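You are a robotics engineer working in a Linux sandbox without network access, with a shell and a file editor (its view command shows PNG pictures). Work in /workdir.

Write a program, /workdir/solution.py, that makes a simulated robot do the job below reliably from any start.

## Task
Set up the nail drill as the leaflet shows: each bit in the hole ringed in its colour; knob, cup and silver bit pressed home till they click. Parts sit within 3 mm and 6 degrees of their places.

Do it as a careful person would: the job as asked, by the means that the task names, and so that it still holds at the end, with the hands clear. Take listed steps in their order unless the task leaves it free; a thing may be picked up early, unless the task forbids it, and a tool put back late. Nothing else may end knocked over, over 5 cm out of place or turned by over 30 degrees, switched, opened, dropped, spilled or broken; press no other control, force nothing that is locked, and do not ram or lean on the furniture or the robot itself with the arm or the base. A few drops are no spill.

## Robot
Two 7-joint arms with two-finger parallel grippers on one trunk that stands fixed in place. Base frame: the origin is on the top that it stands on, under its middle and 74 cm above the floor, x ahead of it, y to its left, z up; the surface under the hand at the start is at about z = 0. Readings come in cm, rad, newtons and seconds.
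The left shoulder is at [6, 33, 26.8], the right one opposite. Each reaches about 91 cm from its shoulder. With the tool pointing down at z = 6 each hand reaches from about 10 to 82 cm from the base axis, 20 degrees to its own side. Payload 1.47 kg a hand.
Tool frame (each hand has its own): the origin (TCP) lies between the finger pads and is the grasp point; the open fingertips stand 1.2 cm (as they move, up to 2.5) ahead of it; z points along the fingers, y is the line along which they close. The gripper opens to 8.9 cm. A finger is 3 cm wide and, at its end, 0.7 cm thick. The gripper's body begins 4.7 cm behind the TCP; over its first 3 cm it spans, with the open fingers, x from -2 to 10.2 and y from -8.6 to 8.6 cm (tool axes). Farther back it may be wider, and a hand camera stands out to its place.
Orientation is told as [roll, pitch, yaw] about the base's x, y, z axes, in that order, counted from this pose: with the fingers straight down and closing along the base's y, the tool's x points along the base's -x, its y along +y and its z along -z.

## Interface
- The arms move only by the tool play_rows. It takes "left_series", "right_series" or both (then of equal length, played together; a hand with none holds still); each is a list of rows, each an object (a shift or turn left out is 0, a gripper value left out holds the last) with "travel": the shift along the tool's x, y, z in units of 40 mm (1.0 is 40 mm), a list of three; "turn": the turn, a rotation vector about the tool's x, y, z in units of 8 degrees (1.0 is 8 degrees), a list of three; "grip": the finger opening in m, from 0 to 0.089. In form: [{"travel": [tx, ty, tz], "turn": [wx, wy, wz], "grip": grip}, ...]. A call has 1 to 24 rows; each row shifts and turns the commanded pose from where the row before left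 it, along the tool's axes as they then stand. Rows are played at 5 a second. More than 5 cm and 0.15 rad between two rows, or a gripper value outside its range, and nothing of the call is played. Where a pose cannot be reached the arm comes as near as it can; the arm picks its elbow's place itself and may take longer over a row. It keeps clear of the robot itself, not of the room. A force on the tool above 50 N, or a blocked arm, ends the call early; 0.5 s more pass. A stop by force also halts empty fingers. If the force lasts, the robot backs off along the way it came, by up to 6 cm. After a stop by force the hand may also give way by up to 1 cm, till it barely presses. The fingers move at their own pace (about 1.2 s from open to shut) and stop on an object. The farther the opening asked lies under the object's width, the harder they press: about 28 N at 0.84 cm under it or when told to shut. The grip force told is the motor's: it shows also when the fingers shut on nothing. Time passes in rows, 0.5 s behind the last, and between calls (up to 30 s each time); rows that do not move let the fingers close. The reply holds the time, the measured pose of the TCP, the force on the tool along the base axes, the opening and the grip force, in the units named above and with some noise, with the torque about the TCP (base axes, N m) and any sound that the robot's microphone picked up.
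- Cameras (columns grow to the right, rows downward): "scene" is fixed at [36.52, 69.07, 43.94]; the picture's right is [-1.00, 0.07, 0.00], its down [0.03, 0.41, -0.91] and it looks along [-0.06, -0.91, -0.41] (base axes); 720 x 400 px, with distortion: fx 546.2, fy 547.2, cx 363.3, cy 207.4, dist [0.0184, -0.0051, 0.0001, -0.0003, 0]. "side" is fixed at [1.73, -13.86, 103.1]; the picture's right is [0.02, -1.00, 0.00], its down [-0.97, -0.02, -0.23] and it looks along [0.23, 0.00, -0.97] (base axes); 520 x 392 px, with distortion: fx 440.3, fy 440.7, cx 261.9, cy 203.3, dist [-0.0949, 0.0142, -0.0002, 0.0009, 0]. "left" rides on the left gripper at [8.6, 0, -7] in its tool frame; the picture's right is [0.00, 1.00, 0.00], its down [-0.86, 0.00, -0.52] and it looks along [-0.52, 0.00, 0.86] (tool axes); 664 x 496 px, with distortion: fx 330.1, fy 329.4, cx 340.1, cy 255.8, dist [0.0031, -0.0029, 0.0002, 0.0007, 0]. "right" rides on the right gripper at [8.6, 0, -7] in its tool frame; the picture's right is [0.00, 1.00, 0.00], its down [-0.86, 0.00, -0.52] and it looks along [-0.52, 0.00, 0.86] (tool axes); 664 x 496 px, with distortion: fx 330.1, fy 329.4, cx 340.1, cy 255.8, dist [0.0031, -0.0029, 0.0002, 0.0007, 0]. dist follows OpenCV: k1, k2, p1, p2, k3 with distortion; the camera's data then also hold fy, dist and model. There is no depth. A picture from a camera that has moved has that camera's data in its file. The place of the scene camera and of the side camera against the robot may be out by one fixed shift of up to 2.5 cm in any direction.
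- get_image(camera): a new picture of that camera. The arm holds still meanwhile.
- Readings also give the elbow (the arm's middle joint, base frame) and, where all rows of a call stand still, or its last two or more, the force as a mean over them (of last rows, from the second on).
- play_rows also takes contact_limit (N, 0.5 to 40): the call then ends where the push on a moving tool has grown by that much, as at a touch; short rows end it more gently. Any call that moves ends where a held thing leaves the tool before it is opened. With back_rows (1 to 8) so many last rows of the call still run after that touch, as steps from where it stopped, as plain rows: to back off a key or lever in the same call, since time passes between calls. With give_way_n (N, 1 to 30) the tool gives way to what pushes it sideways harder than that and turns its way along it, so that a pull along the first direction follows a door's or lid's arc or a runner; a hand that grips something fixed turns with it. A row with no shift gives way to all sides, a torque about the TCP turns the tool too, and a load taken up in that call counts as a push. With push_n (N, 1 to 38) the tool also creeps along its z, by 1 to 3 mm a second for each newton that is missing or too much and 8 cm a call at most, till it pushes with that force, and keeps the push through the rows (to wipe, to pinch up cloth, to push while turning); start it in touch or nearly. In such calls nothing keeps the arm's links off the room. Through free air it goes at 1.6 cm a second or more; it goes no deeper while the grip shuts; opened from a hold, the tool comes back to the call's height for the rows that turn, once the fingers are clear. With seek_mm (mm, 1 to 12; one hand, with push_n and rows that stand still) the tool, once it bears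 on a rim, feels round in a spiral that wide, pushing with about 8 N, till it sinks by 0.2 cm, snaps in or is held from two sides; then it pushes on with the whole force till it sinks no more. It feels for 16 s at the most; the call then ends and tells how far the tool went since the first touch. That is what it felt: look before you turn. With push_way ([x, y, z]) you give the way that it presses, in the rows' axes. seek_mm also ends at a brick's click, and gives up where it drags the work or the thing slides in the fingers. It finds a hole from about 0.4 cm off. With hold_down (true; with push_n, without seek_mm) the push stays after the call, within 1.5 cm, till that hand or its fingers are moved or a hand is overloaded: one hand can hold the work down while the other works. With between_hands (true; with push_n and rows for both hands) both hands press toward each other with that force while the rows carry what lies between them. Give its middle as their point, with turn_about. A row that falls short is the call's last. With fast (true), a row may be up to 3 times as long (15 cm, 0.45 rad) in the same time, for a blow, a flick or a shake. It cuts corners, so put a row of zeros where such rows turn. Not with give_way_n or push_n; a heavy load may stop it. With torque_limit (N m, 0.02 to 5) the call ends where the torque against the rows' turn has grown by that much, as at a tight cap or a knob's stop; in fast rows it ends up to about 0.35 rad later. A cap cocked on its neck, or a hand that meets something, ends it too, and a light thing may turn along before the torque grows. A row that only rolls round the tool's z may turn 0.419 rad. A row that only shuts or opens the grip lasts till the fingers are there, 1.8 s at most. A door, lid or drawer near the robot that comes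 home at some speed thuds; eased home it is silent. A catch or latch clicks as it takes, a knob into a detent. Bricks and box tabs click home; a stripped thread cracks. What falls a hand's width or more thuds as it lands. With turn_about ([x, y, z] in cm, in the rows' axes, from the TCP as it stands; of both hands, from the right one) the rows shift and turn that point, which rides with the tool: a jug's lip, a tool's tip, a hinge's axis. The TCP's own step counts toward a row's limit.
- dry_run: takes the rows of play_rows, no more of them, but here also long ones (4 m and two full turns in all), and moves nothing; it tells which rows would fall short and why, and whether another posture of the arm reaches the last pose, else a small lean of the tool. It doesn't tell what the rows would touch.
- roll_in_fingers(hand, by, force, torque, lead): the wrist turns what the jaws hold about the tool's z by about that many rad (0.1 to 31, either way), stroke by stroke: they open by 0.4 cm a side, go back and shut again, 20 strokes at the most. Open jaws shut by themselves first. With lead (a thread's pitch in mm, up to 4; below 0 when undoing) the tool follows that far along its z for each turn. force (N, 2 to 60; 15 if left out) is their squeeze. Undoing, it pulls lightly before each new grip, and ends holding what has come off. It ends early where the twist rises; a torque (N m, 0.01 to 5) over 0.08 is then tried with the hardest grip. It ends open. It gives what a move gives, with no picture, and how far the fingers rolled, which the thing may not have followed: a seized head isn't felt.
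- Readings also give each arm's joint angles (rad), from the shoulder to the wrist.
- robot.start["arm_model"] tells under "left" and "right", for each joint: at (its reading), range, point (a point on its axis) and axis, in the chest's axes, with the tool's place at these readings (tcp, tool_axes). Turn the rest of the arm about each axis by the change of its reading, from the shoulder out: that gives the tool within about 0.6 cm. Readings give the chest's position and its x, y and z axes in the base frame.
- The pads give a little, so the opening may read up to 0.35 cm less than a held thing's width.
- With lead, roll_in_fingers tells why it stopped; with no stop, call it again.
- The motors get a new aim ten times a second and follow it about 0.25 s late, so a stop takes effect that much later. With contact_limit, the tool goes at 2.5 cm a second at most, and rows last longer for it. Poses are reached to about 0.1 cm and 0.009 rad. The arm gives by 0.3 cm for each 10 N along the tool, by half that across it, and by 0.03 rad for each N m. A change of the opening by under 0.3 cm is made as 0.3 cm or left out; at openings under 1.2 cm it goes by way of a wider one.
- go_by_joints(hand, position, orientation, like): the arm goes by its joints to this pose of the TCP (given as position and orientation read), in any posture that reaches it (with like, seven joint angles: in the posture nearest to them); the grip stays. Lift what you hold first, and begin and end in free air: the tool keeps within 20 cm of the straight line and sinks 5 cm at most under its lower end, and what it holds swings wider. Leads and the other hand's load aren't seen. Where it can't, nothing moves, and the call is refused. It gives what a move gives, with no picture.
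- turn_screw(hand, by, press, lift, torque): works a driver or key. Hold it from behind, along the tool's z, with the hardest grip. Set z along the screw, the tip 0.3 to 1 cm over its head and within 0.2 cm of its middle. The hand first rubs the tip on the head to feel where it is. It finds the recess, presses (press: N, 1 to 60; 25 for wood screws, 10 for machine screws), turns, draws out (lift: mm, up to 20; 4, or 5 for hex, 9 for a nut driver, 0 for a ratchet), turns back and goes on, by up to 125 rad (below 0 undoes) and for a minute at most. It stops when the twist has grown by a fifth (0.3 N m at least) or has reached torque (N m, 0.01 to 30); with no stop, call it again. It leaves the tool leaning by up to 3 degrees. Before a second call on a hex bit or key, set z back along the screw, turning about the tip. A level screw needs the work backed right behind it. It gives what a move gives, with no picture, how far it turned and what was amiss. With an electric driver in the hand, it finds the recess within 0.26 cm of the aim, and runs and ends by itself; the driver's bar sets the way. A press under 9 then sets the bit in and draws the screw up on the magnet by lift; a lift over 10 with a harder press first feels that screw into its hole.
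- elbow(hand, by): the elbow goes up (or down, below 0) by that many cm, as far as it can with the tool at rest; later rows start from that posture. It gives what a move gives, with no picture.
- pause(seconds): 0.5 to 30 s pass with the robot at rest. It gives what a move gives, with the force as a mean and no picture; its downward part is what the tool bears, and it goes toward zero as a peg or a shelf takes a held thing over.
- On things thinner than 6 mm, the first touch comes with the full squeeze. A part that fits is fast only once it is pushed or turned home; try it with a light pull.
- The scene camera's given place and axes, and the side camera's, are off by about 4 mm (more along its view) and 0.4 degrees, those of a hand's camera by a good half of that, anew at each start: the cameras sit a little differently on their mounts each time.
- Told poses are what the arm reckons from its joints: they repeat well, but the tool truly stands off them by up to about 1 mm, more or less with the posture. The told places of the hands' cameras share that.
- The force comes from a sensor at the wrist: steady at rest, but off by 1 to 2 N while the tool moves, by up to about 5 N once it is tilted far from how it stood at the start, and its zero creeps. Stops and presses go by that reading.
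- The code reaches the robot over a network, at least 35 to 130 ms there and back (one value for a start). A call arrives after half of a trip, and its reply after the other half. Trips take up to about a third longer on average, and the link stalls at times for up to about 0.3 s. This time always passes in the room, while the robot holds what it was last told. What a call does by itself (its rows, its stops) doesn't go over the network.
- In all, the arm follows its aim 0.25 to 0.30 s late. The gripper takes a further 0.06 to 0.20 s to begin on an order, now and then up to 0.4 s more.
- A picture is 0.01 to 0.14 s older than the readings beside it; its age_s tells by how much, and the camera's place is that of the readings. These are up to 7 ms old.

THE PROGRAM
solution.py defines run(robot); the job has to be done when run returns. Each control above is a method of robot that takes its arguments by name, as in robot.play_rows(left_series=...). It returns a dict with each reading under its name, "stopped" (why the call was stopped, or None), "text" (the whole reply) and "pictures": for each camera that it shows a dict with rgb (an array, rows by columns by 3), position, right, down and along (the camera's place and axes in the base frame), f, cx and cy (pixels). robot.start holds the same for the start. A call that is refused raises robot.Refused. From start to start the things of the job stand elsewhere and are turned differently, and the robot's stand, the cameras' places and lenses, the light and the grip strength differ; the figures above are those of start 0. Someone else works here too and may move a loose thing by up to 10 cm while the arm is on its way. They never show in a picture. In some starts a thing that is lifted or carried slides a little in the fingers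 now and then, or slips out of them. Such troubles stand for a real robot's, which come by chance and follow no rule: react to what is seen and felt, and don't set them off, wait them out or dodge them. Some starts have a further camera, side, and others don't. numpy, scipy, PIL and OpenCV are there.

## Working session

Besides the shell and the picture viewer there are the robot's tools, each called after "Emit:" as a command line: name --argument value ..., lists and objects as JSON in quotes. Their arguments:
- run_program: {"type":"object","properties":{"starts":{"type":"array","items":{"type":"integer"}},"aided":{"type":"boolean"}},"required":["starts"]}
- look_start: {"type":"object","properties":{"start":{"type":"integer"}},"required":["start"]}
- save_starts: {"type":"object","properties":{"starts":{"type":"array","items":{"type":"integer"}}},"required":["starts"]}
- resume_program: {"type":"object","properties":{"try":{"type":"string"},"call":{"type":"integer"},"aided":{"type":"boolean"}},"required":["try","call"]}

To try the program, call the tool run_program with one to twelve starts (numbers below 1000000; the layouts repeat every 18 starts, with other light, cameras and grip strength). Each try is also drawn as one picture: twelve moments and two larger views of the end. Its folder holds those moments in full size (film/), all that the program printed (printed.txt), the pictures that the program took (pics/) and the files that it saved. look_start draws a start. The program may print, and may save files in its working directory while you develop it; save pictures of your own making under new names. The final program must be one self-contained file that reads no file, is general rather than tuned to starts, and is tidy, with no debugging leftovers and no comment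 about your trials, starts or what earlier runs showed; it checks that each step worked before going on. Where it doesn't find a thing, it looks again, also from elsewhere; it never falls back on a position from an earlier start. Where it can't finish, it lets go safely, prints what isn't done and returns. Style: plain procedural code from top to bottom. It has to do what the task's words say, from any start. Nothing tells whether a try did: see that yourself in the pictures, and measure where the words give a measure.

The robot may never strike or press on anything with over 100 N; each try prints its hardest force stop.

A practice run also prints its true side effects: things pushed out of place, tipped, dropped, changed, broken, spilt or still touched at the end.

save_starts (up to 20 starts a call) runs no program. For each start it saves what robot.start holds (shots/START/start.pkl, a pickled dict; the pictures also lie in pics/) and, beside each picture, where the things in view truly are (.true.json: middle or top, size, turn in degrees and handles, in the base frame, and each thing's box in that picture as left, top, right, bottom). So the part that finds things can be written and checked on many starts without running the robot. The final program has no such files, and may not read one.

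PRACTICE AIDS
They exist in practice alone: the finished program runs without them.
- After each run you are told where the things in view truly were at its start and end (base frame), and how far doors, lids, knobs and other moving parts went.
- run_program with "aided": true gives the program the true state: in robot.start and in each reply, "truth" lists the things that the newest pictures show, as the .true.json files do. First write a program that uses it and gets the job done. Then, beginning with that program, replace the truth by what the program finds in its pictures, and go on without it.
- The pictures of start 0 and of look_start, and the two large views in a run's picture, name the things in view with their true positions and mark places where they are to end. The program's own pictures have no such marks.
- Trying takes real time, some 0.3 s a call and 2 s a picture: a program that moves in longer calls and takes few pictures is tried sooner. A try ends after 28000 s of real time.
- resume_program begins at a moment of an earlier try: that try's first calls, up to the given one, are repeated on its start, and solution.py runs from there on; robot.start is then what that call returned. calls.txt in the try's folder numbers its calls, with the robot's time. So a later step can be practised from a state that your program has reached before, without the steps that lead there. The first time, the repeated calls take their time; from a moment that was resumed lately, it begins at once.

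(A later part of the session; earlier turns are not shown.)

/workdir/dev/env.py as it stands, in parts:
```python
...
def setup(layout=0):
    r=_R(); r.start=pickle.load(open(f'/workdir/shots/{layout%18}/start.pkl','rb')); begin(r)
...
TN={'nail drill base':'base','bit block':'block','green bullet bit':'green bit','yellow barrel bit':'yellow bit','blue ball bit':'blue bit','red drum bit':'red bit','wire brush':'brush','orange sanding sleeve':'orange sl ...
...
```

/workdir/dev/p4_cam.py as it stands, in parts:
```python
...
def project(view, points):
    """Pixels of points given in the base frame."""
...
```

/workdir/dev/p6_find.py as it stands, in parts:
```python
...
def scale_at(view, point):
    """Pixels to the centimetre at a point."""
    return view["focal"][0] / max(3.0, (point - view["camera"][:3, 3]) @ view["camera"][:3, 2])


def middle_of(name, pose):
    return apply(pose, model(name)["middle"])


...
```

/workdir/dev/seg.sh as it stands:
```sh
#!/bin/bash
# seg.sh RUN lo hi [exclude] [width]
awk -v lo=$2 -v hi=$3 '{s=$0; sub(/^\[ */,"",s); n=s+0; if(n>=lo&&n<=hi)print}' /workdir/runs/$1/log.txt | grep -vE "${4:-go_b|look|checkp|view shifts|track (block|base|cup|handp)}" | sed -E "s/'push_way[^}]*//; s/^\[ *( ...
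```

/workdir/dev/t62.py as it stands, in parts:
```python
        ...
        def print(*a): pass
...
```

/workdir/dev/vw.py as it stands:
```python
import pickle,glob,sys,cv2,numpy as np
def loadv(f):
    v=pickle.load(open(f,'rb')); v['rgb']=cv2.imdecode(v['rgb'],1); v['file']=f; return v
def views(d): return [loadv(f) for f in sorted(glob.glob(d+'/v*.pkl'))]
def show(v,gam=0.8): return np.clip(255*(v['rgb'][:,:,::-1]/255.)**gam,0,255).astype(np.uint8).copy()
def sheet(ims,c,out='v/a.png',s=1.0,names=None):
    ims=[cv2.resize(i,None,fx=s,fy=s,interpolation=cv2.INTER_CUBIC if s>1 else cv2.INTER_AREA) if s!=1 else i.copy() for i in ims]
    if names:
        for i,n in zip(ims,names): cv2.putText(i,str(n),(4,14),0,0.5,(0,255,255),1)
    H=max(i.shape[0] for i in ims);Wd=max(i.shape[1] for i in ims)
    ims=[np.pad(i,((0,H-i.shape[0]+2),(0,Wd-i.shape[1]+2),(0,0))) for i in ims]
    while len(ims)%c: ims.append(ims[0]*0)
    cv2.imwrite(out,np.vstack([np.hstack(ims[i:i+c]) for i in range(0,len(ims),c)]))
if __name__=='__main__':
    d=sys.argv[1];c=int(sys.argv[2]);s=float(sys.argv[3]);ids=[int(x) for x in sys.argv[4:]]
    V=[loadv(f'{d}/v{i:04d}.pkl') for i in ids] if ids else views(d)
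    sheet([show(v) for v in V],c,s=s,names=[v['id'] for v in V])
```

Emit:
run_program --starts '[36,39,40,42,45,51]' --aided true

```text
start 36: the program ran to its end; ended at 1692 s after 934 calls; force stops 0; side effects: none; picture: runs/029_start36/film.png
truly, at the start (base frame, cm): bit block middle [19.1, 13.6, 1.7], turned -96.0 degrees; green bullet bit middle [36.4, 12.8, 3.0], turned 91.0 degrees; yellow barrel bit middle [36.2, 22.4, 2.8], turned 91.0 degrees; pink cone bit middle [36.5, 6.4, 2.8], turned 91.0 degrees; blue ball bit middle [6.2, -7.1, 0.4], turned 63.0 degrees; white flame bit middle [36.4, 9.6, 2.8], turned 91.0 degrees; red drum bit middle [62.1, 4.4, 0.6], turned -24.0 degrees; wire brush middle [36.5, 3.3, 3.7], turned 91.0 degrees; orange sanding sleeve middle [39.8, -20.1, 1.0], turned 155.0 degrees; orange sanding sleeve middle [19.6, -16.3, 1.0], turned 48.0 degrees; purple sanding sleeve middle [15.2, -20.1, 1.0], turned 161.0 degrees; purple sanding sleeve middle [22.6, -47.7, 1.0], turned 38.0 degrees; clear hood middle [46.0, 12.8, 2.8], turned -81.0 degrees; drill handpiece middle [38.2, -36.1, 1.8], turned -21.0 degrees; speed knob middle [17.9, -52.0, 0.9], turned 120.0 degrees; charging cup middle [14.1, -8.6, 1.8], turned -48.0 degrees
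truly, at the end (base frame, cm): bit block middle [32.5, -11.3, 6.1], turned -91.0 degrees; green bullet bit middle [33.9, -5.6, 7.2], turned 18.0 degrees; yellow barrel bit middle [36.2, -0.3, 0.5], turned 43.0 degrees; pink cone bit middle [34.1, -11.2, 7.1], turned 18.0 degrees; blue ball bit middle [31.0, -5.5, 6.8], turned 90.0 degrees; red drum bit middle [31.0, -11.3, 6.8], turned 101.0 degrees; wire brush middle [26.6, -5.0, 6.3], turned 112.0 degrees; orange sanding sleeve middle [32.7, -16.0, 7.4], turned 28.0 degrees; orange sanding sleeve middle [33.9, -14.2, 7.4], turned -150.0 degrees; purple sanding sleeve middle [31.0, -14.1, 7.4], turned -70.0 degrees; purple sanding sleeve middle [31.0, -17.1, 7.4], turned -126.0 degrees; clear hood middle [32.5, -11.3, 7.8], turned -91.0 degrees; drill handpiece middle [32.7, -23.6, 10.6], turned -123.0 degrees; speed knob middle [26.5, -23.5, 5.9], turned -101.0 degrees; charging cup middle [32.7, -23.6, 6.4], turned -31.0 degrees; silver carbide bit middle [32.7, -23.6, 17.0], turned 46.0 degrees
the red bit has to be taken anew
dropped on purpose
there is no way to take the yellow bit
there is no way to take the yellow bit
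there is no way to take the yellow bit
there is no way to take the yellow bit
there is no way to take the yellow bit
there is no way to take the yellow bit
there is no way to take the yellow bit
there is no way to take the yellow bit
there is no way to take the yellow bit
there is no way to take the yellow bit
there is no way to take the yellow bit
dropped on purpose
the purple sleeve 1 has to be taken anew
dropped on purpose
the orange sleeve 2 has to be taken anew
the orange sleeve 2 does not go in
dropped on purpose
stopped with the hood: stopped in row 6 (left hand): the held thing left the tool; the commanded pose is now the measured one
the hood has to be taken anew
the hood has to be taken anew
dropped on purpose
the cup has to be taken anew
Not done: the yellow bit could not be set in

start 39: the program ran to its end; ended at 1507 s after 848 calls; force stops 0; side effects: none; picture: runs/029_start39/film.png
truly, at the start (base frame, cm): bit block middle [19.0, 50.8, 1.7], turned -137.0 degrees; green bullet bit middle [31.9, 57.9, 3.0], turned 83.0 degrees; yellow barrel bit middle [33.1, 67.4, 2.8], turned 83.0 degrees; pink cone bit middle [31.2, 51.5, 2.8], turned 83.0 degrees; blue ball bit middle [49.8, 28.2, 0.4], turned -81.0 degrees; white flame bit middle [31.6, 54.7, 2.8], turned 83.0 degrees; red drum bit middle [49.8, 36.1, 0.6], turned 77.0 degrees; wire brush middle [30.8, 48.5, 3.7], turned 83.0 degrees; orange sanding sleeve middle [42.2, 0.9, 1.0], turned 25.0 degrees; orange sanding sleeve middle [36.5, -14.8, 1.0], turned -168.0 degrees; purple sanding sleeve middle [47.2, -9.1, 1.0], turned -87.0 degrees; clear hood middle [50.5, 59.6, 2.8], turned -161.0 degrees; drill handpiece middle [31.4, -1.8, 1.8], turned -5.0 degrees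; speed knob middle [18.6, 9.2, 0.9], turned 169.0 degrees; charging cup middle [8.6, 3.0, 1.8], turned 24.0 degrees; silver carbide bit middle [32.3, 61.1, 2.7], turned 83.0 degrees
truly, at the end (base frame, cm): bit block middle [32.3, 28.6, 6.1], turned -89.0 degrees; green bullet bit middle [33.6, 34.3, 7.3], turned -20.0 degrees; yellow barrel bit middle [33.8, 31.5, 7.1], turned 4.0 degrees; pink cone bit middle [33.7, 28.6, 7.1], turned 49.0 degrees; blue ball bit middle [30.6, 34.3, 6.8], turned 6.0 degrees; white flame bit middle [30.8, 31.6, 7.1], turned -19.0 degrees; red drum bit middle [30.8, 28.7, 6.8], turned 76.0 degrees; wire brush middle [26.1, 34.7, 6.3], turned -21.0 degrees; orange sanding sleeve middle [44.0, 21.2, 1.0], turned 113.0 degrees; orange sanding sleeve middle [33.8, 22.9, 7.4], turned 151.0 degrees; purple sanding sleeve middle [30.9, 25.7, 7.4], turned -67.0 degrees; purple sanding sleeve middle [30.9, 22.8, 7.4], turned -1.0 degrees; clear hood middle [32.3, 28.6, 7.8], turned 91.0 degrees; drill handpiece middle [32.8, 16.4, 10.6], turned -11.0 degrees; speed knob middle [26.6, 16.3, 5.9], turned 58.0 degrees; charging cup middle [32.8, 16.4, 6.4], turned -97.0 degrees
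dropped on purpose
the red bit has to be taken anew
dropped on purpose
dropped on purpose
the pink bit has to be taken anew
dropped on purpose
the orange sleeve 1 is not where it was
the orange sleeve 1 is not where it was
the orange sleeve 1 is not where it was
the orange sleeve 1 is not where it was
there is no room to lay the orange sleeve 1 down
there is no room to lay the orange sleeve 1 down
there is no room to lay the orange sleeve 1 down
there is no room to lay the orange sleeve 1 down
there is no room to lay the orange sleeve 1 down
there is no room to lay the orange sleeve 1 down
there is no room to lay the orange sleeve 1 down
the fingers did not close on the purple sleeve 1
the fingers did not close on the purple sleeve 1
the fingers did not close on the purple sleeve 1
stopped with the purple sleeve 1: stopped in row 6 (right hand): the held thing left the tool; the commanded pose is now the measured one
dropped on purpose
the hood cannot be come at
the hood has to be taken anew
the hood has to be taken anew
dropped on purpose
dropped on purpose
the cup has to be taken anew
dropped on purpose
the handpiece has to be taken anew
Not done: the orange sleeve 1 could not be set in

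start 40: the program ran to its end; ended at 1398 s after 808 calls; force stops 0; side effects: none; picture: runs/029_start40/film.png
truly, at the start (base frame, cm): bit block middle [18.0, 13.1, 1.7], turned -90.0 degrees; green bullet bit middle [34.5, 13.3, 3.0], turned 90.0 degrees; yellow barrel bit middle [34.5, 22.9, 2.8], turned 90.0 degrees; pink cone bit middle [34.5, 6.9, 2.8], turned 90.0 degrees; blue ball bit middle [10.6, -10.9, 0.4], turned 88.0 degrees; white flame bit middle [34.5, 10.1, 2.8], turned 90.0 degrees; red drum bit middle [28.9, 25.6, 0.6], turned 100.0 degrees; wire brush middle [34.5, 3.8, 3.7], turned 90.0 degrees; orange sanding sleeve middle [22.4, -50.8, 1.0], turned 59.0 degrees; orange sanding sleeve middle [15.2, -19.3, 1.0], turned 12.0 degrees; purple sanding sleeve middle [43.8, -31.1, 1.0], turned -147.0 degrees; purple sanding sleeve middle [17.8, -12.5, 1.0], turned 12.0 degrees; clear hood middle [48.1, 19.1, 2.8], turned -160.0 degrees; drill handpiece middle [38.1, -42.6, 1.8], turned 26.0 degrees; speed knob middle [40.1, 6.4, 0.9], turned -81.0 degrees; charging cup middle [43.4, -19.0, 1.8], turned -90.0 degrees
truly, at the end (base frame, cm): bit block middle [32.3, -11.1, 6.1], turned -89.0 degrees; yellow barrel bit middle [33.7, -8.2, 7.1], turned 91.0 degrees; blue ball bit middle [30.8, -5.2, 6.8], turned -53.0 degrees; red drum bit middle [30.8, -11.1, 6.8], turned -80.0 degrees; wire brush middle [26.2, -5.1, 6.3], turned 46.0 degrees; orange sanding sleeve middle [33.9, -16.9, 7.4], turned -109.0 degrees; orange sanding sleeve middle [33.8, -14.0, 7.4], turned 120.0 degrees; purple sanding sleeve middle [30.9, -14.0, 7.4], turned -129.0 degrees; purple sanding sleeve middle [30.9, -16.9, 7.4], turned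 -47.0 degrees; clear hood middle [32.3, -11.1, 7.8], turned 91.0 degrees; drill handpiece middle [32.8, -23.5, 10.6], turned -145.0 degrees; speed knob middle [26.6, -23.5, 5.9], turned -123.0 degrees; charging cup middle [32.8, -23.4, 6.4], turned -31.0 degrees; silver carbide bit middle [32.9, -23.4, 17.0], turned 43.0 degrees; handpiece rest middle [37.5, -41.3, 0.7], turned -64.0 degrees
dropped on purpose
dropped on purpose
there is no way to take the pink bit
there is no way to take the pink bit
there is no way to take the pink bit
there is no way to take the pink bit
there is no way to take the pink bit
there is no way to take the pink bit
there is no way to take the pink bit
the pink bit is not where it was
there is no way to take the pink bit
there is no way to take the pink bit
there is no way to take the pink bit
dropped on purpose
dropped on purpose
the hood has to be taken anew
the hood has to be taken anew
the cup has to be taken anew
Not done: the pink bit could not be set in

start 42: the program ran to its end; ended at 1607 s after 830 calls; force stops 0; side effects: none; picture: runs/029_start42/film.png
truly, at the start (base frame, cm): bit block middle [9.5, 15.7, 1.7], turned 81.0 degrees; green bullet bit middle [38.1, 12.1, 3.0], turned 88.0 degrees; yellow barrel bit middle [38.4, 21.7, 2.8], turned 88.0 degrees; pink cone bit middle [37.9, 5.7, 2.8], turned 88.0 degrees; blue ball bit middle [19.4, 25.0, 0.4], turned -156.0 degrees; white flame bit middle [38.0, 8.9, 2.8], turned 88.0 degrees; red drum bit middle [27.1, 9.4, 0.6], turned -153.0 degrees; wire brush middle [37.8, 2.6, 3.7], turned 88.0 degrees; orange sanding sleeve middle [36.3, -32.9, 1.0], turned 61.0 degrees; orange sanding sleeve middle [15.7, -28.2, 1.0], turned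 -157.0 degrees; purple sanding sleeve middle [25.4, -30.9, 1.0], turned 70.0 degrees; purple sanding sleeve middle [29.6, -31.9, 1.0], turned 52.0 degrees; clear hood middle [47.2, -0.4, 2.8], turned 96.0 degrees; drill handpiece middle [30.5, -41.8, 1.8], turned -11.0 degrees; speed knob middle [18.4, -8.5, 0.9], turned 46.0 degrees; charging cup middle [17.0, -21.6, 1.8], turned 146.0 degrees
truly, at the end (base frame, cm): bit block middle [32.7, -12.3, 6.1], turned -93.0 degrees; green bullet bit middle [34.3, -6.7, 7.2], turned 123.0 degrees; yellow barrel bit middle [34.2, -9.6, 7.1], turned 33.0 degrees; pink cone bit middle [34.3, -12.3, 7.1], turned 106.0 degrees; red drum bit middle [31.6, -12.4, 8.3], turned -77.0 degrees; wire brush middle [27.0, -5.9, 6.3], turned 29.0 degrees; orange sanding sleeve middle [25.2, 8.3, 0.7], turned 18.0 degrees; orange sanding sleeve middle [34.0, -18.2, 7.4], turned -101.0 degrees; purple sanding sleeve middle [31.0, -18.0, 7.4], turned 114.0 degrees; purple sanding sleeve middle [22.5, 10.5, 1.0], turned 146.0 degrees; clear hood middle [32.7, -12.4, 7.8], turned -93.0 degrees; drill handpiece middle [32.5, -24.7, 10.6], turned -152.0 degrees; speed knob middle [26.3, -24.3, 5.9], turned -82.0 degrees; charging cup middle [32.5, -24.7, 6.4], turned -73.0 degrees; silver carbide bit middle [32.6, -24.7, 17.1], turned 36.0 degrees; handpiece rest middle [30.8, -40.5, 0.7], turned -101.0 degrees
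dropped on purpose
the blue bit has to be taken anew
dropped on purpose
the purple sleeve 1 is not where it was
the purple sleeve 1 does not go in
the purple sleeve 1 does not go in
dropped on purpose
there is no way to take the purple sleeve 2
dropped on purpose
dropped on purpose
dropped on purpose
Not done: dev timeout

start 45: the program ran to its end; ended at 1991 s after 1112 calls; force stops 0; side effects: none; picture: runs/029_start45/film.png
truly, at the start (base frame, cm): bit block middle [22.2, 16.9, 1.7], turned 32.0 degrees; green bullet bit middle [37.4, 11.1, 3.0], turned 86.0 degrees; yellow barrel bit middle [38.1, 20.7, 2.8], turned 86.0 degrees; pink cone bit middle [36.9, 4.7, 2.8], turned 86.0 degrees; blue ball bit middle [20.3, -5.4, 0.4], turned -11.0 degrees; white flame bit middle [37.1, 7.9, 2.8], turned 86.0 degrees; red drum bit middle [27.8, 32.5, 0.6], turned -154.0 degrees; wire brush middle [36.7, 1.6, 3.7], turned 86.0 degrees; orange sanding sleeve middle [42.4, -32.9, 1.0], turned -160.0 degrees; orange sanding sleeve middle [43.4, -8.4, 1.0], turned -99.0 degrees; purple sanding sleeve middle [16.2, -31.4, 1.0], turned 6.0 degrees; purple sanding sleeve middle [14.2, -43.0, 1.0], turned -20.0 degrees; clear hood middle [51.4, 17.9, 2.8], turned -174.0 degrees; drill handpiece middle [34.4, -36.8, 1.8], turned 7.0 degrees; speed knob middle [3.3, -44.1, 0.9], turned 172.0 degrees; charging cup middle [27.6, -45.0, 1.8], turned -104.0 degrees
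truly, at the end (base frame, cm): bit block middle [32.5, -11.5, 6.1], turned -90.0 degrees; yellow barrel bit middle [34.0, -8.6, 7.1], turned -42.0 degrees; pink cone bit middle [33.9, -11.5, 7.1], turned 129.0 degrees; blue ball bit middle [31.0, -5.7, 6.8], turned 12.0 degrees; white flame bit middle [34.0, 8.6, 0.3], turned -23.0 degrees; red drum bit middle [31.1, -11.4, 6.8], turned -106.0 degrees; wire brush middle [26.5, -5.3, 6.3], turned -23.0 degrees; orange sanding sleeve middle [33.9, -14.4, 7.4], turned 73.0 degrees; orange sanding sleeve middle [33.9, -17.3, 7.4], turned -79.0 degrees; purple sanding sleeve middle [31.0, -14.4, 7.4], turned -73.0 degrees; purple sanding sleeve middle [31.0, -17.3, 7.4], turned -139.0 degrees; clear hood middle [32.5, -11.4, 7.8], turned -90.0 degrees; drill handpiece middle [27.5, -20.8, 6.2], turned 88.0 degrees; speed knob middle [26.6, -23.8, 5.9], turned 87.0 degrees; charging cup middle [32.8, -23.9, 6.4], turned -14.0 degrees; nail drill base middle [30.5, -15.3, 3.0], turned -91.0 degrees
dropped on purpose
dropped on purpose
there is no way to take the green bit
there is no way to take the green bit
there is no way to take the green bit
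there is no way to take the green bit
there is no way to take the green bit
there is no way to take the green bit
there is no way to take the green bit
there is no way to take the green bit
there is no way to take the green bit
there is no way to take the green bit
there is no way to take the green bit
dropped on purpose
the pink bit has to be taken anew
dropped on purpose
there is no way to take the white bit
there is no way to take the white bit
there is no way to take the white bit
there is no way to take the white bit
there is no way to take the white bit
there is no way to take the white bit
the white bit is not where it was
the white bit is not where it was
the white bit is not where it was
the white bit is not where it was
the white bit is not where it was
dropped on purpose
the orange sleeve 1 has to be taken anew
dropped on purpose
dropped on purpose
dropped on purpose
the cup is not where it was
dropped on purpose
Not done: the green bit could not be set in; the white bit could not be set in; the handpiece is not found; the silver bit has nothing to go into; the silver bit is not set in

start 51: the program ran to its end; ended at 1639 s after 876 calls; force stops 0; side effects: none; picture: runs/029_start51/film.png
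truly, at the start (base frame, cm): bit block middle [18.4, 0.1, 1.7], turned -87.0 degrees; green bullet bit middle [39.0, 26.2, 3.0], turned 102.0 degrees; yellow barrel bit middle [36.9, 35.6, 2.8], turned 102.0 degrees; pink cone bit middle [40.3, 20.0, 2.8], turned 102.0 degrees; blue ball bit middle [54.1, 22.8, 0.4], turned 7.0 degrees; white flame bit middle [39.6, 23.1, 2.8], turned 102.0 degrees; red drum bit middle [45.1, 3.9, 0.6], turned 0.0 degrees; wire brush middle [40.9, 16.9, 3.7], turned 102.0 degrees; orange sanding sleeve middle [41.6, -0.7, 1.0], turned 154.0 degrees; orange sanding sleeve middle [20.3, -23.8, 1.0], turned 72.0 degrees; purple sanding sleeve middle [28.4, -36.9, 1.0], turned 118.0 degrees; purple sanding sleeve middle [28.0, -21.9, 1.0], turned -162.0 degrees; clear hood middle [20.3, 22.5, 2.8], turned -39.0 degrees; drill handpiece middle [38.7, -30.2, 1.8], turned -2.0 degrees; speed knob middle [43.3, -15.9, 0.9], turned 63.0 degrees; charging cup middle [46.0, -23.0, 1.8], turned -88.0 degrees
truly, at the end (base frame, cm): bit block middle [32.4, -1.2, 6.1], turned -91.0 degrees; green bullet bit middle [33.9, 4.5, 7.3], turned 17.0 degrees; yellow barrel bit middle [34.0, 1.6, 7.1], turned 112.0 degrees; pink cone bit middle [33.9, -1.2, 7.1], turned 134.0 degrees; white flame bit middle [31.0, 1.7, 7.1], turned 42.0 degrees; red drum bit middle [31.0, -1.1, 6.8], turned 86.0 degrees; wire brush middle [26.5, 5.1, 6.3], turned 89.0 degrees; orange sanding sleeve middle [33.9, -6.9, 7.4], turned -123.0 degrees; orange sanding sleeve middle [33.9, -4.1, 7.4], turned 96.0 degrees; purple sanding sleeve middle [30.9, -4.0, 7.4], turned 167.0 degrees; purple sanding sleeve middle [30.9, -6.9, 7.4], turned -142.0 degrees; clear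 hood middle [9.2, 3.1, 2.8], turned -90.0 degrees; drill handpiece middle [38.1, -17.4, 1.2], turned -11.0 degrees; speed knob middle [26.4, -13.3, 5.9], turned 97.0 degrees; charging cup middle [32.6, -13.4, 6.4], turned 175.0 degrees; silver carbide bit middle [42.7, 3.2, 0.3], turned -169.0 degrees
dropped on purpose
dropped on purpose
there is no way to take the hood
there is no way to take the hood
there is no way to take the hood
there is no way to take the hood
there is no way to take the hood
there is no way to take the hood
the hood is not where it was
the hood is not where it was
there is no way to take the hood
there is no way to take the hood
there is no way to take the hood
dropped on purpose
dropped on purpose
there is no way to take the handpiece
there is no way to take the handpiece
there is no way to take the handpiece
there is no way to take the handpiece
there is no way to take the handpiece
there is no way to take the handpiece
there is no way to take the handpiece
there is no way to take the handpiece
there is no way to take the handpiece
there is no way to take the handpiece
there is no way to take the handpiece
there is no room to lay the silver bit down
there is no room to lay the silver bit down
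there is no room to lay the silver bit down
there is no room to lay the silver bit down
there is no room to lay the silver bit down
there is no room to lay the silver bit down
there is no room to lay the silver bit down
there is no room to lay the silver bit down
there is no room to lay the silver bit down
there is no room to lay the silver bit down
there is no room to lay the silver bit down
there is no room to lay the silver bit down
Not done: the hood could not be set in; the handpiece could not be set in; the silver bit could not be set in
```

```bash
cd /workdir; for s in 36 39 40 42 45 51; do echo "== $s"; grep "RES" runs/029_start$s/log.txt | grep -v "  ok" | cut -c1-6,30-200; done
```

```text
== 36
[ 172 ES drop yellow bit 0.67 [36.65 -0.5  13.93] z[-0. -0.  1.] yaw-117.7
[ 284 ES yellow bit dropped ['the yellow bit could not be set in'] 295
[ 385 ES drop purple sleeve 1 0.91 [ 29.91 -14.58  11.85] z[-0.01 -0.04  1.  ] yaw103.2
[ 450 ES purple sleeve 1 dropped ok 180
[ 460 ES drop orange sleeve 2 0.48 [ 37.18 -18.79   9.81] z[-0.  0.  1.] yaw51.3
[ 599 ES orange sleeve 2 dropped ok 706
[ 640 ES drop hood 0.41 [41.23  8.35 14.31] z[-0.07  0.24  0.97] yaw110.3
[ 717 ES hood dropped ok 234
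[ 729 ES drop knob 0.42 [ 26.77 -41.83   7.06] z[-0.01  0.    1.  ] yaw-73.8
[ 761 ES knob dropped ok 124
== 39
[  76 ES drop red bit 0.71 [44.48 -8.58  7.12] z[ 0.74 -0.68  0.04] yaw34.6
[ 128 ES red bit dropped ok 167
[ 139 ES drop blue bit 0.23 [47.82 32.54  3.7 ] z[-0.82 -0.29  0.49] yaw-164.8
[ 173 ES blue bit dropped ok 114
[ 259 ES drop pink bit 0.57 [35.07 39.04 12.99] z[-0.05 -0.05  1.  ] yaw-153.8
[ 306 ES pink bit dropped ok 149
[ 346 ES drop orange sleeve 1 0.76 [37.72 21.01 10.61] z[-0. -0.  1.] yaw100.2
[ 391 ES orange sleeve 1 dropped ['the orange sleeve 1 could not be set in'] 159
[ 512 ES drop hood 0.88 [35.38 30.62 12.51] z[ 0. -0.  1.] yaw101.8
[ 590 ES hood dropped ok 292
[ 603 ES drop knob 0.15 [19.29  9.61  7.73] z[-0.    0.01  1.  ] yaw128.3
[ 646 ES knob dropped ok 156
[ 658 ES drop brush 0.2 [36.54 61.41  9.4 ] z[-0.29 -0.29  0.91] yaw147.6
[ 691 ES brush dropped ok 101
[ 751 ES drop handpiece 0.83 [34.41 15.71 12.89] z[-0.2  -0.35  0.92] yaw166.1
[ 813 ES handpiece dropped ok 230
== 40
[  42 ES drop block 0.78 [32.39 -8.91 12.22] z[-0.01  0.    1.  ] yaw-90.2
[  94 ES block dropped ok 197
[ 228 ES drop pink bit 0.94 [ 33.94 -11.07  11.99] z[ 0. -0.  1.] yaw-134.3
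[ 394 ES pink bit dropped ['the pink bit could not be set in'] 449
[ 516 ES drop purple sleeve 2 0.95 [ 30.14 -16.71  12.13] z[-0.01  0.04  1.  ] yaw111.9
[ 549 ES purple sleeve 2 dropped ok 117
[ 559 ES drop hood 0.81 [35.87 -7.55 12.54] z[-0.02  0.03  1.  ] yaw75.4
[ 634 ES hood dropped ok 214
== 42
[  75 ES drop red bit 0.96 [ 30.68 -10.34  10.45] z[ 0.12 -0.05  0.99] yaw-88.2
[ 119 ES red bit dropped ok 132
[ 332 ES drop purple sleeve 1 0.49 [ 31.34 -25.09  10.71] z[-0.  0.  1.] yaw113.5
[ 485 ES purple sleeve 1 dropped ['dev timeout'] 1048
[ 523 ES drop purple sleeve 2 0.82 [ 29.25 -18.43  11.32] z[ 0.01 -0.08  1.  ] yaw138.3
[ 565 ES purple sleeve 2 dropped ok 150
[ 579 ES drop hood 0.12 [47.38 -0.42  7.88] z[-0.01 -0.    1.  ] yaw95.6
[ 612 ES hood dropped ok 139
[ 627 ES drop knob 0.61 [ 24.8  -21.83  12.45] z[-0.03  0.52  0.85] yaw90.7
[ 669 ES knob dropped ok 215
[ 683 ES drop brush 0.7 [23.44 -1.36 10.09] z[-0.  0.  1.] yaw131.9
[ 718 ES brush dropped ok 127
== 45
[  80 ES drop red bit 0.88 [ 30.44 -12.54  12.42] z[-0.09  0.13  0.99] yaw-29.3
[ 115 ES red bit dropped ok 117
[ 156 ES drop green bit 0.14 [37.17 10.32  8.21] z[-0.   -0.09  1.  ] yaw-96.2
[ 305 ES green bit dropped ['the green bit could not be set in'] 354
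[ 342 ES drop pink bit 0.41 [36.81 -0.44 12.84] z[ 0.04 -0.02  1.  ] yaw101.6
[ 420 ES pink bit dropped ok 212
[ 432 ES drop white bit 0.21 [36.23  6.71 10.46] z[-0.11  0.07  0.99] yaw-170.7
[ 669 ES white bit dropped ['the white bit could not be set in'] 631
[ 677 ES drop orange sleeve 1 0.74 [ 37.05 -17.73  10.57] z[-0.  0.  1.] yaw-132.5
[ 727 ES orange sleeve 1 dropped ok 160
[ 774 ES drop orange sleeve 2 0.81 [ 35.79 -15.67  11.46] z[ 0. -0.  1.] yaw111.2
[ 809 ES orange sleeve 2 dropped ok 123
[ 848 ES drop hood 0.33 [46.47 11.97 12.37] z[-0.2   0.13  0.97] yaw155.1
[ 879 ES hood dropped ok 116
[ 972 ES drop cup 0.54 [ 35.7  -32.23  13.26] z[ 0.07 -0.95 -0.3 ] yaw27.1
[1030 ES cup dropped ok 343
[1045 ES drop handpiece 0.84 [ 32.84 -21.01  14.79] z[ 0.05 -0.54  0.84] yaw-131.3
[1105 ES handpiece dropped ['the handpiece is not found'] 240
== 51
[ 292 ES drop orange sleeve 2 0.55 [37.03 -5.25 11.37] z[0. 0. 1.] yaw139.5
[ 327 ES orange sleeve 2 dropped ok 124
[ 369 ES drop hood 0.82 [31.67  1.8  14.68] z[-0.01 -0.01  1.  ] yaw98.4
[ 612 ES hood dropped ['the hood could not be set in'] 702
[ 680 ES drop cup 0.1 [ 46.13 -23.77   6.27] z[-0.19  0.98 -0.01] yaw-167.3
[ 712 ES cup dropped ok 156
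[ 722 ES drop handpiece 0.2 [ 39.25 -15.71  18.06] z[-0.12 -0.98 -0.12] yaw130.2
[ 838 ES handpiece dropped ['the handpiece could not be set in'] 407
[ 862 ES silver bit  ['the silver bit could not be set in'] 163
```

```bash
cd /workdir && cat > dev/cs.py <<'E'
# cs.py RUN:lo:hi:truthkey[:halfsize] ... best crop round the true place of a thing within a range of calls
exec(open('/workdir/dev/env.py').read())
ims=[];nm=[]
for a in sys.argv[1:]:
    r,lo,hi,key,*h=a.split(':'); d='/workdir/runs/'+r; setup(int(r.split('start')[1])); best=[]
    for f in sorted(glob.glob(d+'/v*.pkl')):
        i=int(f[-8:-4])
        if not int(lo)<=i<=int(hi): continue
        v=loadv(f); t=[x for x in v['truth'] or [] if key in x['name']]
        if 'sleeve' in key: t=[x for x in t if np.linalg.norm(np.array(x['centre'])[:2]-np.array(eval(h[1])))<12] if len(h)>1 else t
        if t:
            c=np.array(t[0]['centre']); u=project(v,c)
            if 40<u[0]<620 and 30<u[1]<400: best.append((scale_at(v,c),i,v,t[0]))
    if not best: print(a,'none'); continue
    best.sort(key=lambda b:-b[0]); s,i,v,t=best[0]; c=np.array(t['centre']); u=project(v,c)
    n=TN[t['name']]; bel=[(k,p) for k,p in v['at'].items() if k.startswith(n)]
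    print(a,i,t['centre'],'yaw',t['yaw'],'tilt',t['tilt'],'believed',[(middle_of(k,p).round(1).tolist(),p[:3,2].round(2).tolist()) for k,p in bel])
    k=220/(s*(float(h[0]) if h else 8)); M=np.array([[k,0,220-k*u[0]],[0,k,220-k*u[1]]])
    ims.append(cv2.warpAffine(show(v,0.7),M,(440,440),flags=cv2.INTER_CUBIC)); nm.append(f'{r[4:]} {i}')
sheet(ims,4,names=nm)
E
python3 dev/cs.py 029_start36:175:284:yellow "029_start39:348:391:orange:8:(42,21)" 029_start40:230:394:pink 029_start45:158:305:green 029_start45:434:669:white 029_start45:1047:1105:"drill handpiece":12 029_start51:371:612:hood:14 029_start51:724:838:"drill handpiece":12
```

```text
029_start36:175:284:yellow 178 [36.2, -0.3, 0.5] yaw 43.0 tilt 90 believed []
029_start39:348:391:orange:8:(42,21) 362 [44.0, 21.1, 1.0] yaw 113.0 tilt 180 believed [([36.6, -14.9, 0.9], [0.0, 0.0, 1.0]), ([44.1, 21.2, 0.9], [0.0, -0.0, -1.0])]
029_start40:230:394:pink 246 [32.2, -9.8, 6.9] yaw 74.0 tilt 92 believed [([30.0, -9.5, 6.9], [0.99, -0.01, 0.1])]
029_start45:158:305:green 303 [41.1, 11.7, 0.5] yaw 2.0 tilt 90 believed [([41.1, 9.4, 0.4], [0.13, 0.99, 0.1])]
029_start45:434:669:white 447 [34.0, 8.6, 0.3] yaw -23.0 tilt 86 believed [([34.0, 8.6, 0.3], [-0.42, -0.9, 0.1])]
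029_start45:1047:1105:drill handpiece:12 1052 [27.5, -20.8, 6.2] yaw 88.0 tilt 90 believed []
029_start51:371:612:hood:14 421 [9.2, 3.1, 2.8] yaw -90.0 tilt 0 believed [([9.2, 3.0, 2.7], [0.0, 0.0, 1.0])]
029_start51:724:838:drill handpiece:12 820 [38.1, -17.4, 1.2] yaw -11.0 tilt 90 believed [([38.3, -17.4, 1.2], [-0.18, -0.98, 0.0])]
```

View /workdir/v/a.png

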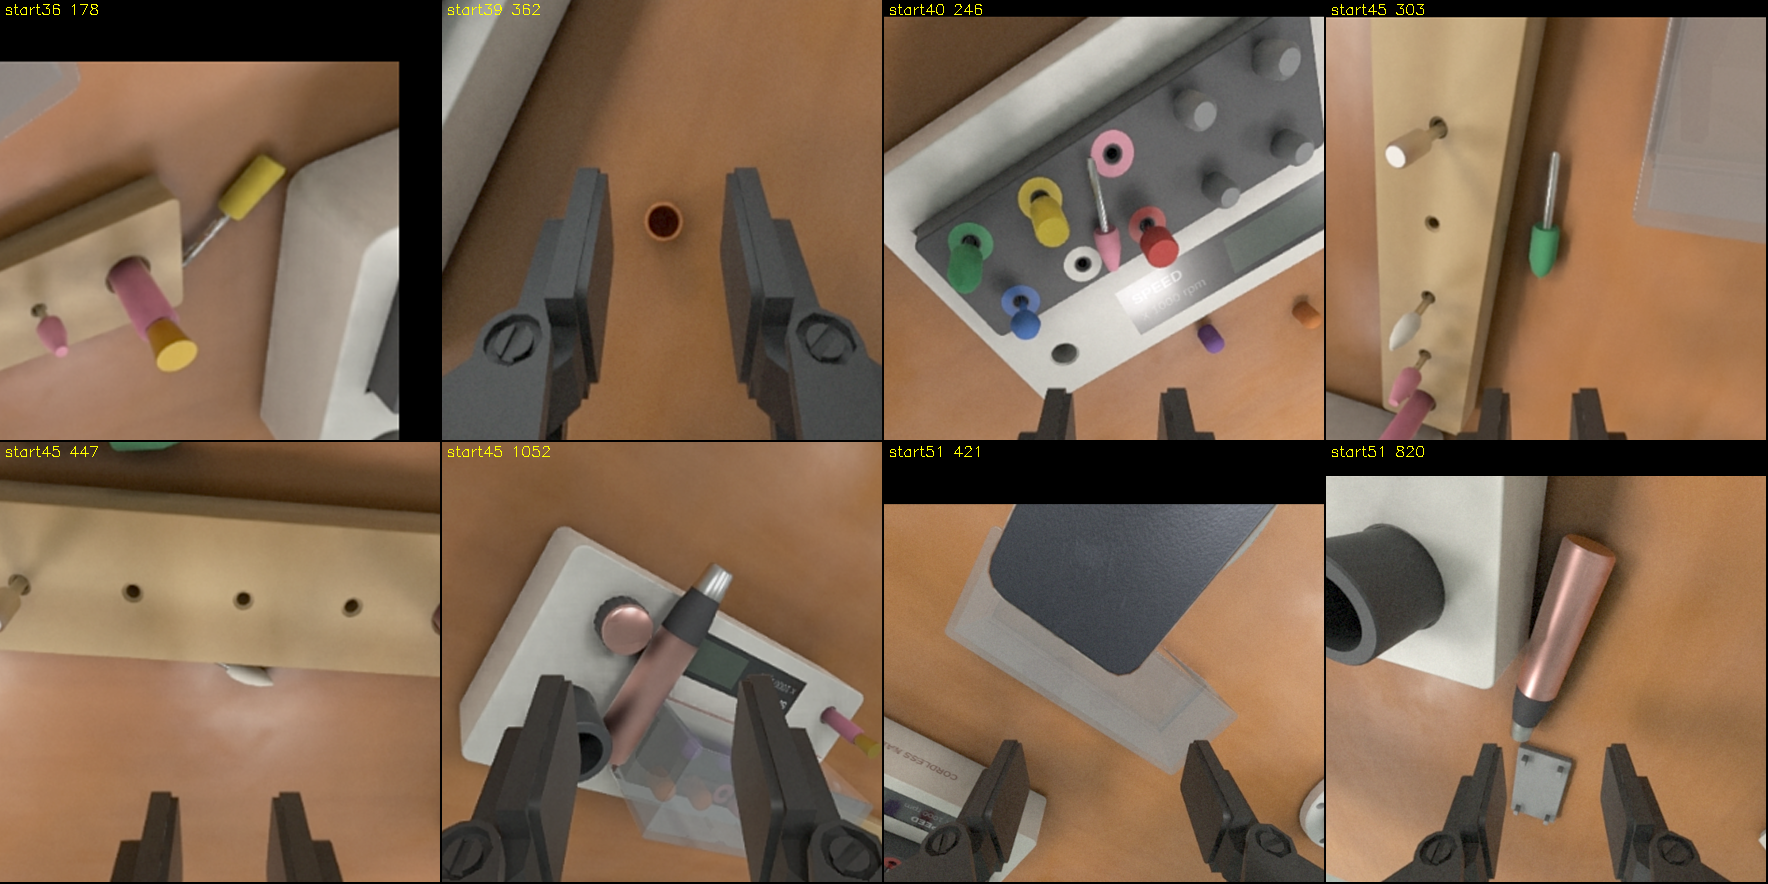

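```bash
cd /workdir && dev/seg.sh runs/029_start39 346 392 "go_b\|look \| play " 190 | head -60; dev/seg.sh runs/029_start42 332 565 "go_b\|look \| play \|track\|view shifts\|watch cost\|part vs\|inserted\|sought" 190 | head -70
```

```text
awk: fatal: cannot open file `/workdir/runs/runs/029_start39/log.txt' for reading: No such file or directory
awk: fatal: cannot open file `/workdir/runs/runs/029_start42/log.txt' for reading: No such file or directory
```

```bash
cd /workdir && cat dev/seg.sh; dev/seg.sh 029_start39 346 392 "go_b|look | play " 190 | head -50; dev/seg.sh 029_start42 332 565 "go_b|look | play |track|view shifts|watch cost|part vs|inserted|sought" 190 | head -70
```

```text
#!/bin/bash
# seg.sh RUN lo hi [exclude] [width]
awk -v lo=$2 -v hi=$3 '{s=$0; sub(/^\[ */,"",s); n=s+0; if(n>=lo&&n<=hi)print}' /workdir/runs/$1/log.txt | grep -vE "${4:-go_b|look|checkp|view shifts|track (block|base|cup|handp)}" | sed -E "s/'push_way[^}]*//; s/^\[ *([0-9]+)[^]]*\] */\1 /; s/stopped in row ([0-9]+).*/row \1/; s/\[.(left|right) joints allow[^]]*\]//; s/'contact_limit'/cl/" | cut -c1-${5:-200}
346 RES drop orange sleeve 1 0.76 [37.72 21.01 10.61] z[-0. -0.  1.] yaw100.2
347 TROUBLE dropped on purpose
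349 hunt ['orange sleeve 1'] [44.  20.   0.5]
353 found orange sleeve 1 0.49 [44.16 20.97  1.88] z[-0. -0. -1.] yaw-47.6
353 plan orange sleeve 1 left 1.3 2.9 [-1.6   0.   -1.17] z[0.71 0.   0.71] yaw0.0
356 recheck orange sleeve 1 0.33 [44.16 20.97  1.88] z[-0. -0. -1.] yaw-47.6 -> None
356 TROUBLE the orange sleeve 1 is not where it was
356 hunt ['orange sleeve 1'] [46.  20.   0.5]
358 found orange sleeve 1 0.36 [44.07 21.18  1.88] z[ 0. -0. -1.] yaw43.6
358 plan orange sleeve 1 right 1.4 2.9 [-1.6   0.   -1.17] z[0.71 0.   0.71] yaw0.0
362 recheck orange sleeve 1 0.33 [44.07 21.18  1.88] z[ 0. -0. -1.] yaw43.6 -> None
362 TROUBLE the orange sleeve 1 is not where it was
362 hunt ['orange sleeve 1'] [46.  22.   0.5]
366 found orange sleeve 1 0.53 [44.   21.28  1.88] z[ 0. -0. -1.] yaw57.9
366 plan orange sleeve 1 left 1.4 2.9 [-1.6   0.   -1.17] z[0.71 0.   0.71] yaw0.0
368 recheck orange sleeve 1 0.33 [44.   21.28  1.88] z[ 0. -0. -1.] yaw57.9 -> None
368 TROUBLE the orange sleeve 1 is not where it was
368 hunt ['orange sleeve 1'] [46.  22.   0.5]
370 found orange sleeve 1 0.39 [44.03 21.11  1.88] z[-0. -0. -1.] yaw-74.1
370 plan orange sleeve 1 left 2.2 2.9 [-1.6   0.   -1.17] z[0.71 0.   0.71] yaw0.0
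372 recheck orange sleeve 1 0.33 [44.03 21.11  1.88] z[-0. -0. -1.] yaw-74.1 -> None
372 TROUBLE the orange sleeve 1 is not where it was
372 hunt ['orange sleeve 1'] [46.  22.   0.5]
374 found orange sleeve 1 0.39 [44.   21.09  1.88] z[ 0.  0. -1.] yaw98.1
374 plan orange sleeve 1 left 3.3 2.9 [-1.6   0.   -1.17] z[0.71 0.   0.71] yaw0.0
376 recheck orange sleeve 1 0.35 [44.   21.09  1.88] z[ 0.  0. -1.] yaw98.1 -> [44.02 21.12  1.88] z[ 0.  0. -1.] yaw97.8
378 pick landing [-0.06 -0.04 -0.13]
380 TROUBLE there is no room to lay the orange sleeve 1 down
381 TROUBLE there is no room to lay the orange sleeve 1 down
382 TROUBLE there is no room to lay the orange sleeve 1 down
383 TROUBLE there is no room to lay the orange sleeve 1 down
384 TROUBLE there is no room to lay the orange sleeve 1 down
385 TROUBLE there is no room to lay the orange sleeve 1 down
386 TROUBLE there is no room to lay the orange sleeve 1 down
391 RES orange sleeve 1 dropped ['the orange sleeve 1 could not be set in'] 159
391 checkpoint
391 plan purple sleeve 1 right 0.3 2.9 [-0.    0.    3.46] z[ 0.  0. -1.] yaw180.0
332 RES drop purple sleeve 1 0.49 [ 31.34 -25.09  10.71] z[-0.  0.  1.] yaw113.5
333 TROUBLE dropped on purpose
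335 hunt ['purple sleeve 1'] [ 38.  -30.    0.5]
339 found purple sleeve 1 0.46 [ 33.75 -22.58   6.78] z[-0. -0. -1.] yaw-78.9
339 plan purple sleeve 1 right 1.5 2.9 [ 1.6   0.   -1.17] z[-0.71  0.    0.71] yaw0.0
342 review handpiece [0.17] [5.46] [ 31.65 -35.76   1.8 ] z[-0.19 -0.98  0.  ] yaw-10.8 -> None
342 recheck purple sleeve 1 0.33 [ 33.75 -22.58   6.78] z[-0. -0. -1.] yaw-78.9 -> None
342 TROUBLE the purple sleeve 1 is not where it was
342 hunt ['purple sleeve 1'] [ 40.  -26.    0.5]
344 found purple sleeve 1 0.37 [ 32.69 -22.24   5.55] z[ 0.97 -0.23  0.  ] yaw76.5
344 plan purple sleeve 1 right 6.9 2.9 [-2.22  0.    1.68] z[ 0.91  0.   -0.41] yaw0.0
346 recheck purple sleeve 1 0.59 [ 32.69 -22.24   5.55] z[ 0.97 -0.23  0.  ] yaw76.5 -> [ 32.77 -22.26   5.55] z[ 0.96 -0.28  0.  ] yaw74.0
348 pick landing [0.04 0.03 0.11]
411 TROUBLE the purple sleeve 1 does not go in
473 TROUBLE the purple sleeve 1 does not go in
476 aside purple sleeve 1 2.2 [21.66  9.54  3.32] z[ 0.21  0.21 -0.95] yaw-134.7
485 RES purple sleeve 1 dropped ['dev timeout'] 1048
485 checkpoint
485 plan orange sleeve 2 left 5.1 2.9 [-0.52  0.    3.4 ] z[ 0.26  0.   -0.97] yaw180.0
490 recheck orange sleeve 2 0.69 [ 15.73 -28.08  -0.  ] z[0. 0. 1.] yaw8.5 -> [ 15.85 -28.07  -0.  ] z[0. 0. 1.] yaw8.4
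492 pick landing [-0.02  0.   -0.  ]
511 PLACED orange sleeve 2 0.76 [ 0.02  0.01 -0.03] z[-0. -0.  1.] yaw0.1
511 RES orange sleeve 2  ok 73
511 checkpoint
511 plan purple sleeve 2 left 2.3 2.9 [-0.    0.    3.46] z[ 0.  0. -1.] yaw180.0
516 recheck purple sleeve 2 0.88 [ 25.46 -30.78  -0.  ] z[0. 0. 1.] yaw34.0 -> [ 25.45 -30.94  -0.  ] z[0. 0. 1.] yaw39.5
518 pick landing [ 0.01 -0.   -0.03]
523 RES drop purple sleeve 2 0.82 [ 29.25 -18.43  11.32] z[ 0.01 -0.08  1.  ] yaw138.3
524 TROUBLE dropped on purpose
526 hunt ['purple sleeve 2'] [ 40.  -22.    0.5]
530 found purple sleeve 2 0.46 [ 28.01 -17.79   5.55] z[ 0.83 -0.56  0.  ] yaw56.2
530 plan purple sleeve 2 left 8.8 2.9 [-2.24 -0.42  0.96] z[ 0.99 -0.09 -0.11] yaw77.7
534 recheck purple sleeve 2 0.6 [ 28.01 -17.79   5.55] z[ 0.83 -0.56  0.  ] yaw56.2 -> [ 29.88 -18.42   5.55] z[-1.   -0.02  0.  ] yaw-88.7
534 plan purple sleeve 2 left 2.8 2.9 [-2.24  0.    2.1 ] z[0.99 0.   0.14] yaw0.0
536 recheck purple sleeve 2 0.61 [ 29.88 -18.42   5.55] z[-1.   -0.02  0.  ] yaw-88.7 -> [ 28.21 -18.46   5.56] z[1.   0.03 0.  ] yaw92.0
536 plan purple sleeve 2 left inf 2.9 [-2.14  0.    0.58] z[0.71 0.   0.71] yaw0.0
536 TROUBLE there is no way to take the purple sleeve 2
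536 plan purple sleeve 2 left inf 2.9 [-2.14  0.    0.58] z[0.71 0.   0.71] yaw0.0
540 recheck purple sleeve 2 0.55 [ 28.21 -18.46   5.56] z[1.   0.03 0.  ] yaw92.0 -> [ 29.11 -18.52   4.9 ] z[0. 0. 1.] yaw-168.3
540 plan purple sleeve 2 right 2.6 2.9 [1.68 0.   3.21] z[-0.38  0.   -0.93] yaw180.0
545 recheck purple sleeve 2 0.73 [ 29.11 -18.52   4.9 ] z[0. 0. 1.] yaw92.0 -> [ 29.02 -18.52   4.9 ] z[0. 0. 1.] yaw94.6
547 pick landing [0.12 0.01 0.08]
565 PLACED purple sleeve 2 0.73 [-0.02 -0.01 -0.02] z[ 0. -0.  1.] yaw-90.3
565 RES purple sleeve 2 dropped ok 150
565 checkpoint
565 plan hood left 0.4 7.3 [-0.    0.    5.36] z[ 0.  0. -1.] yaw180.0
```

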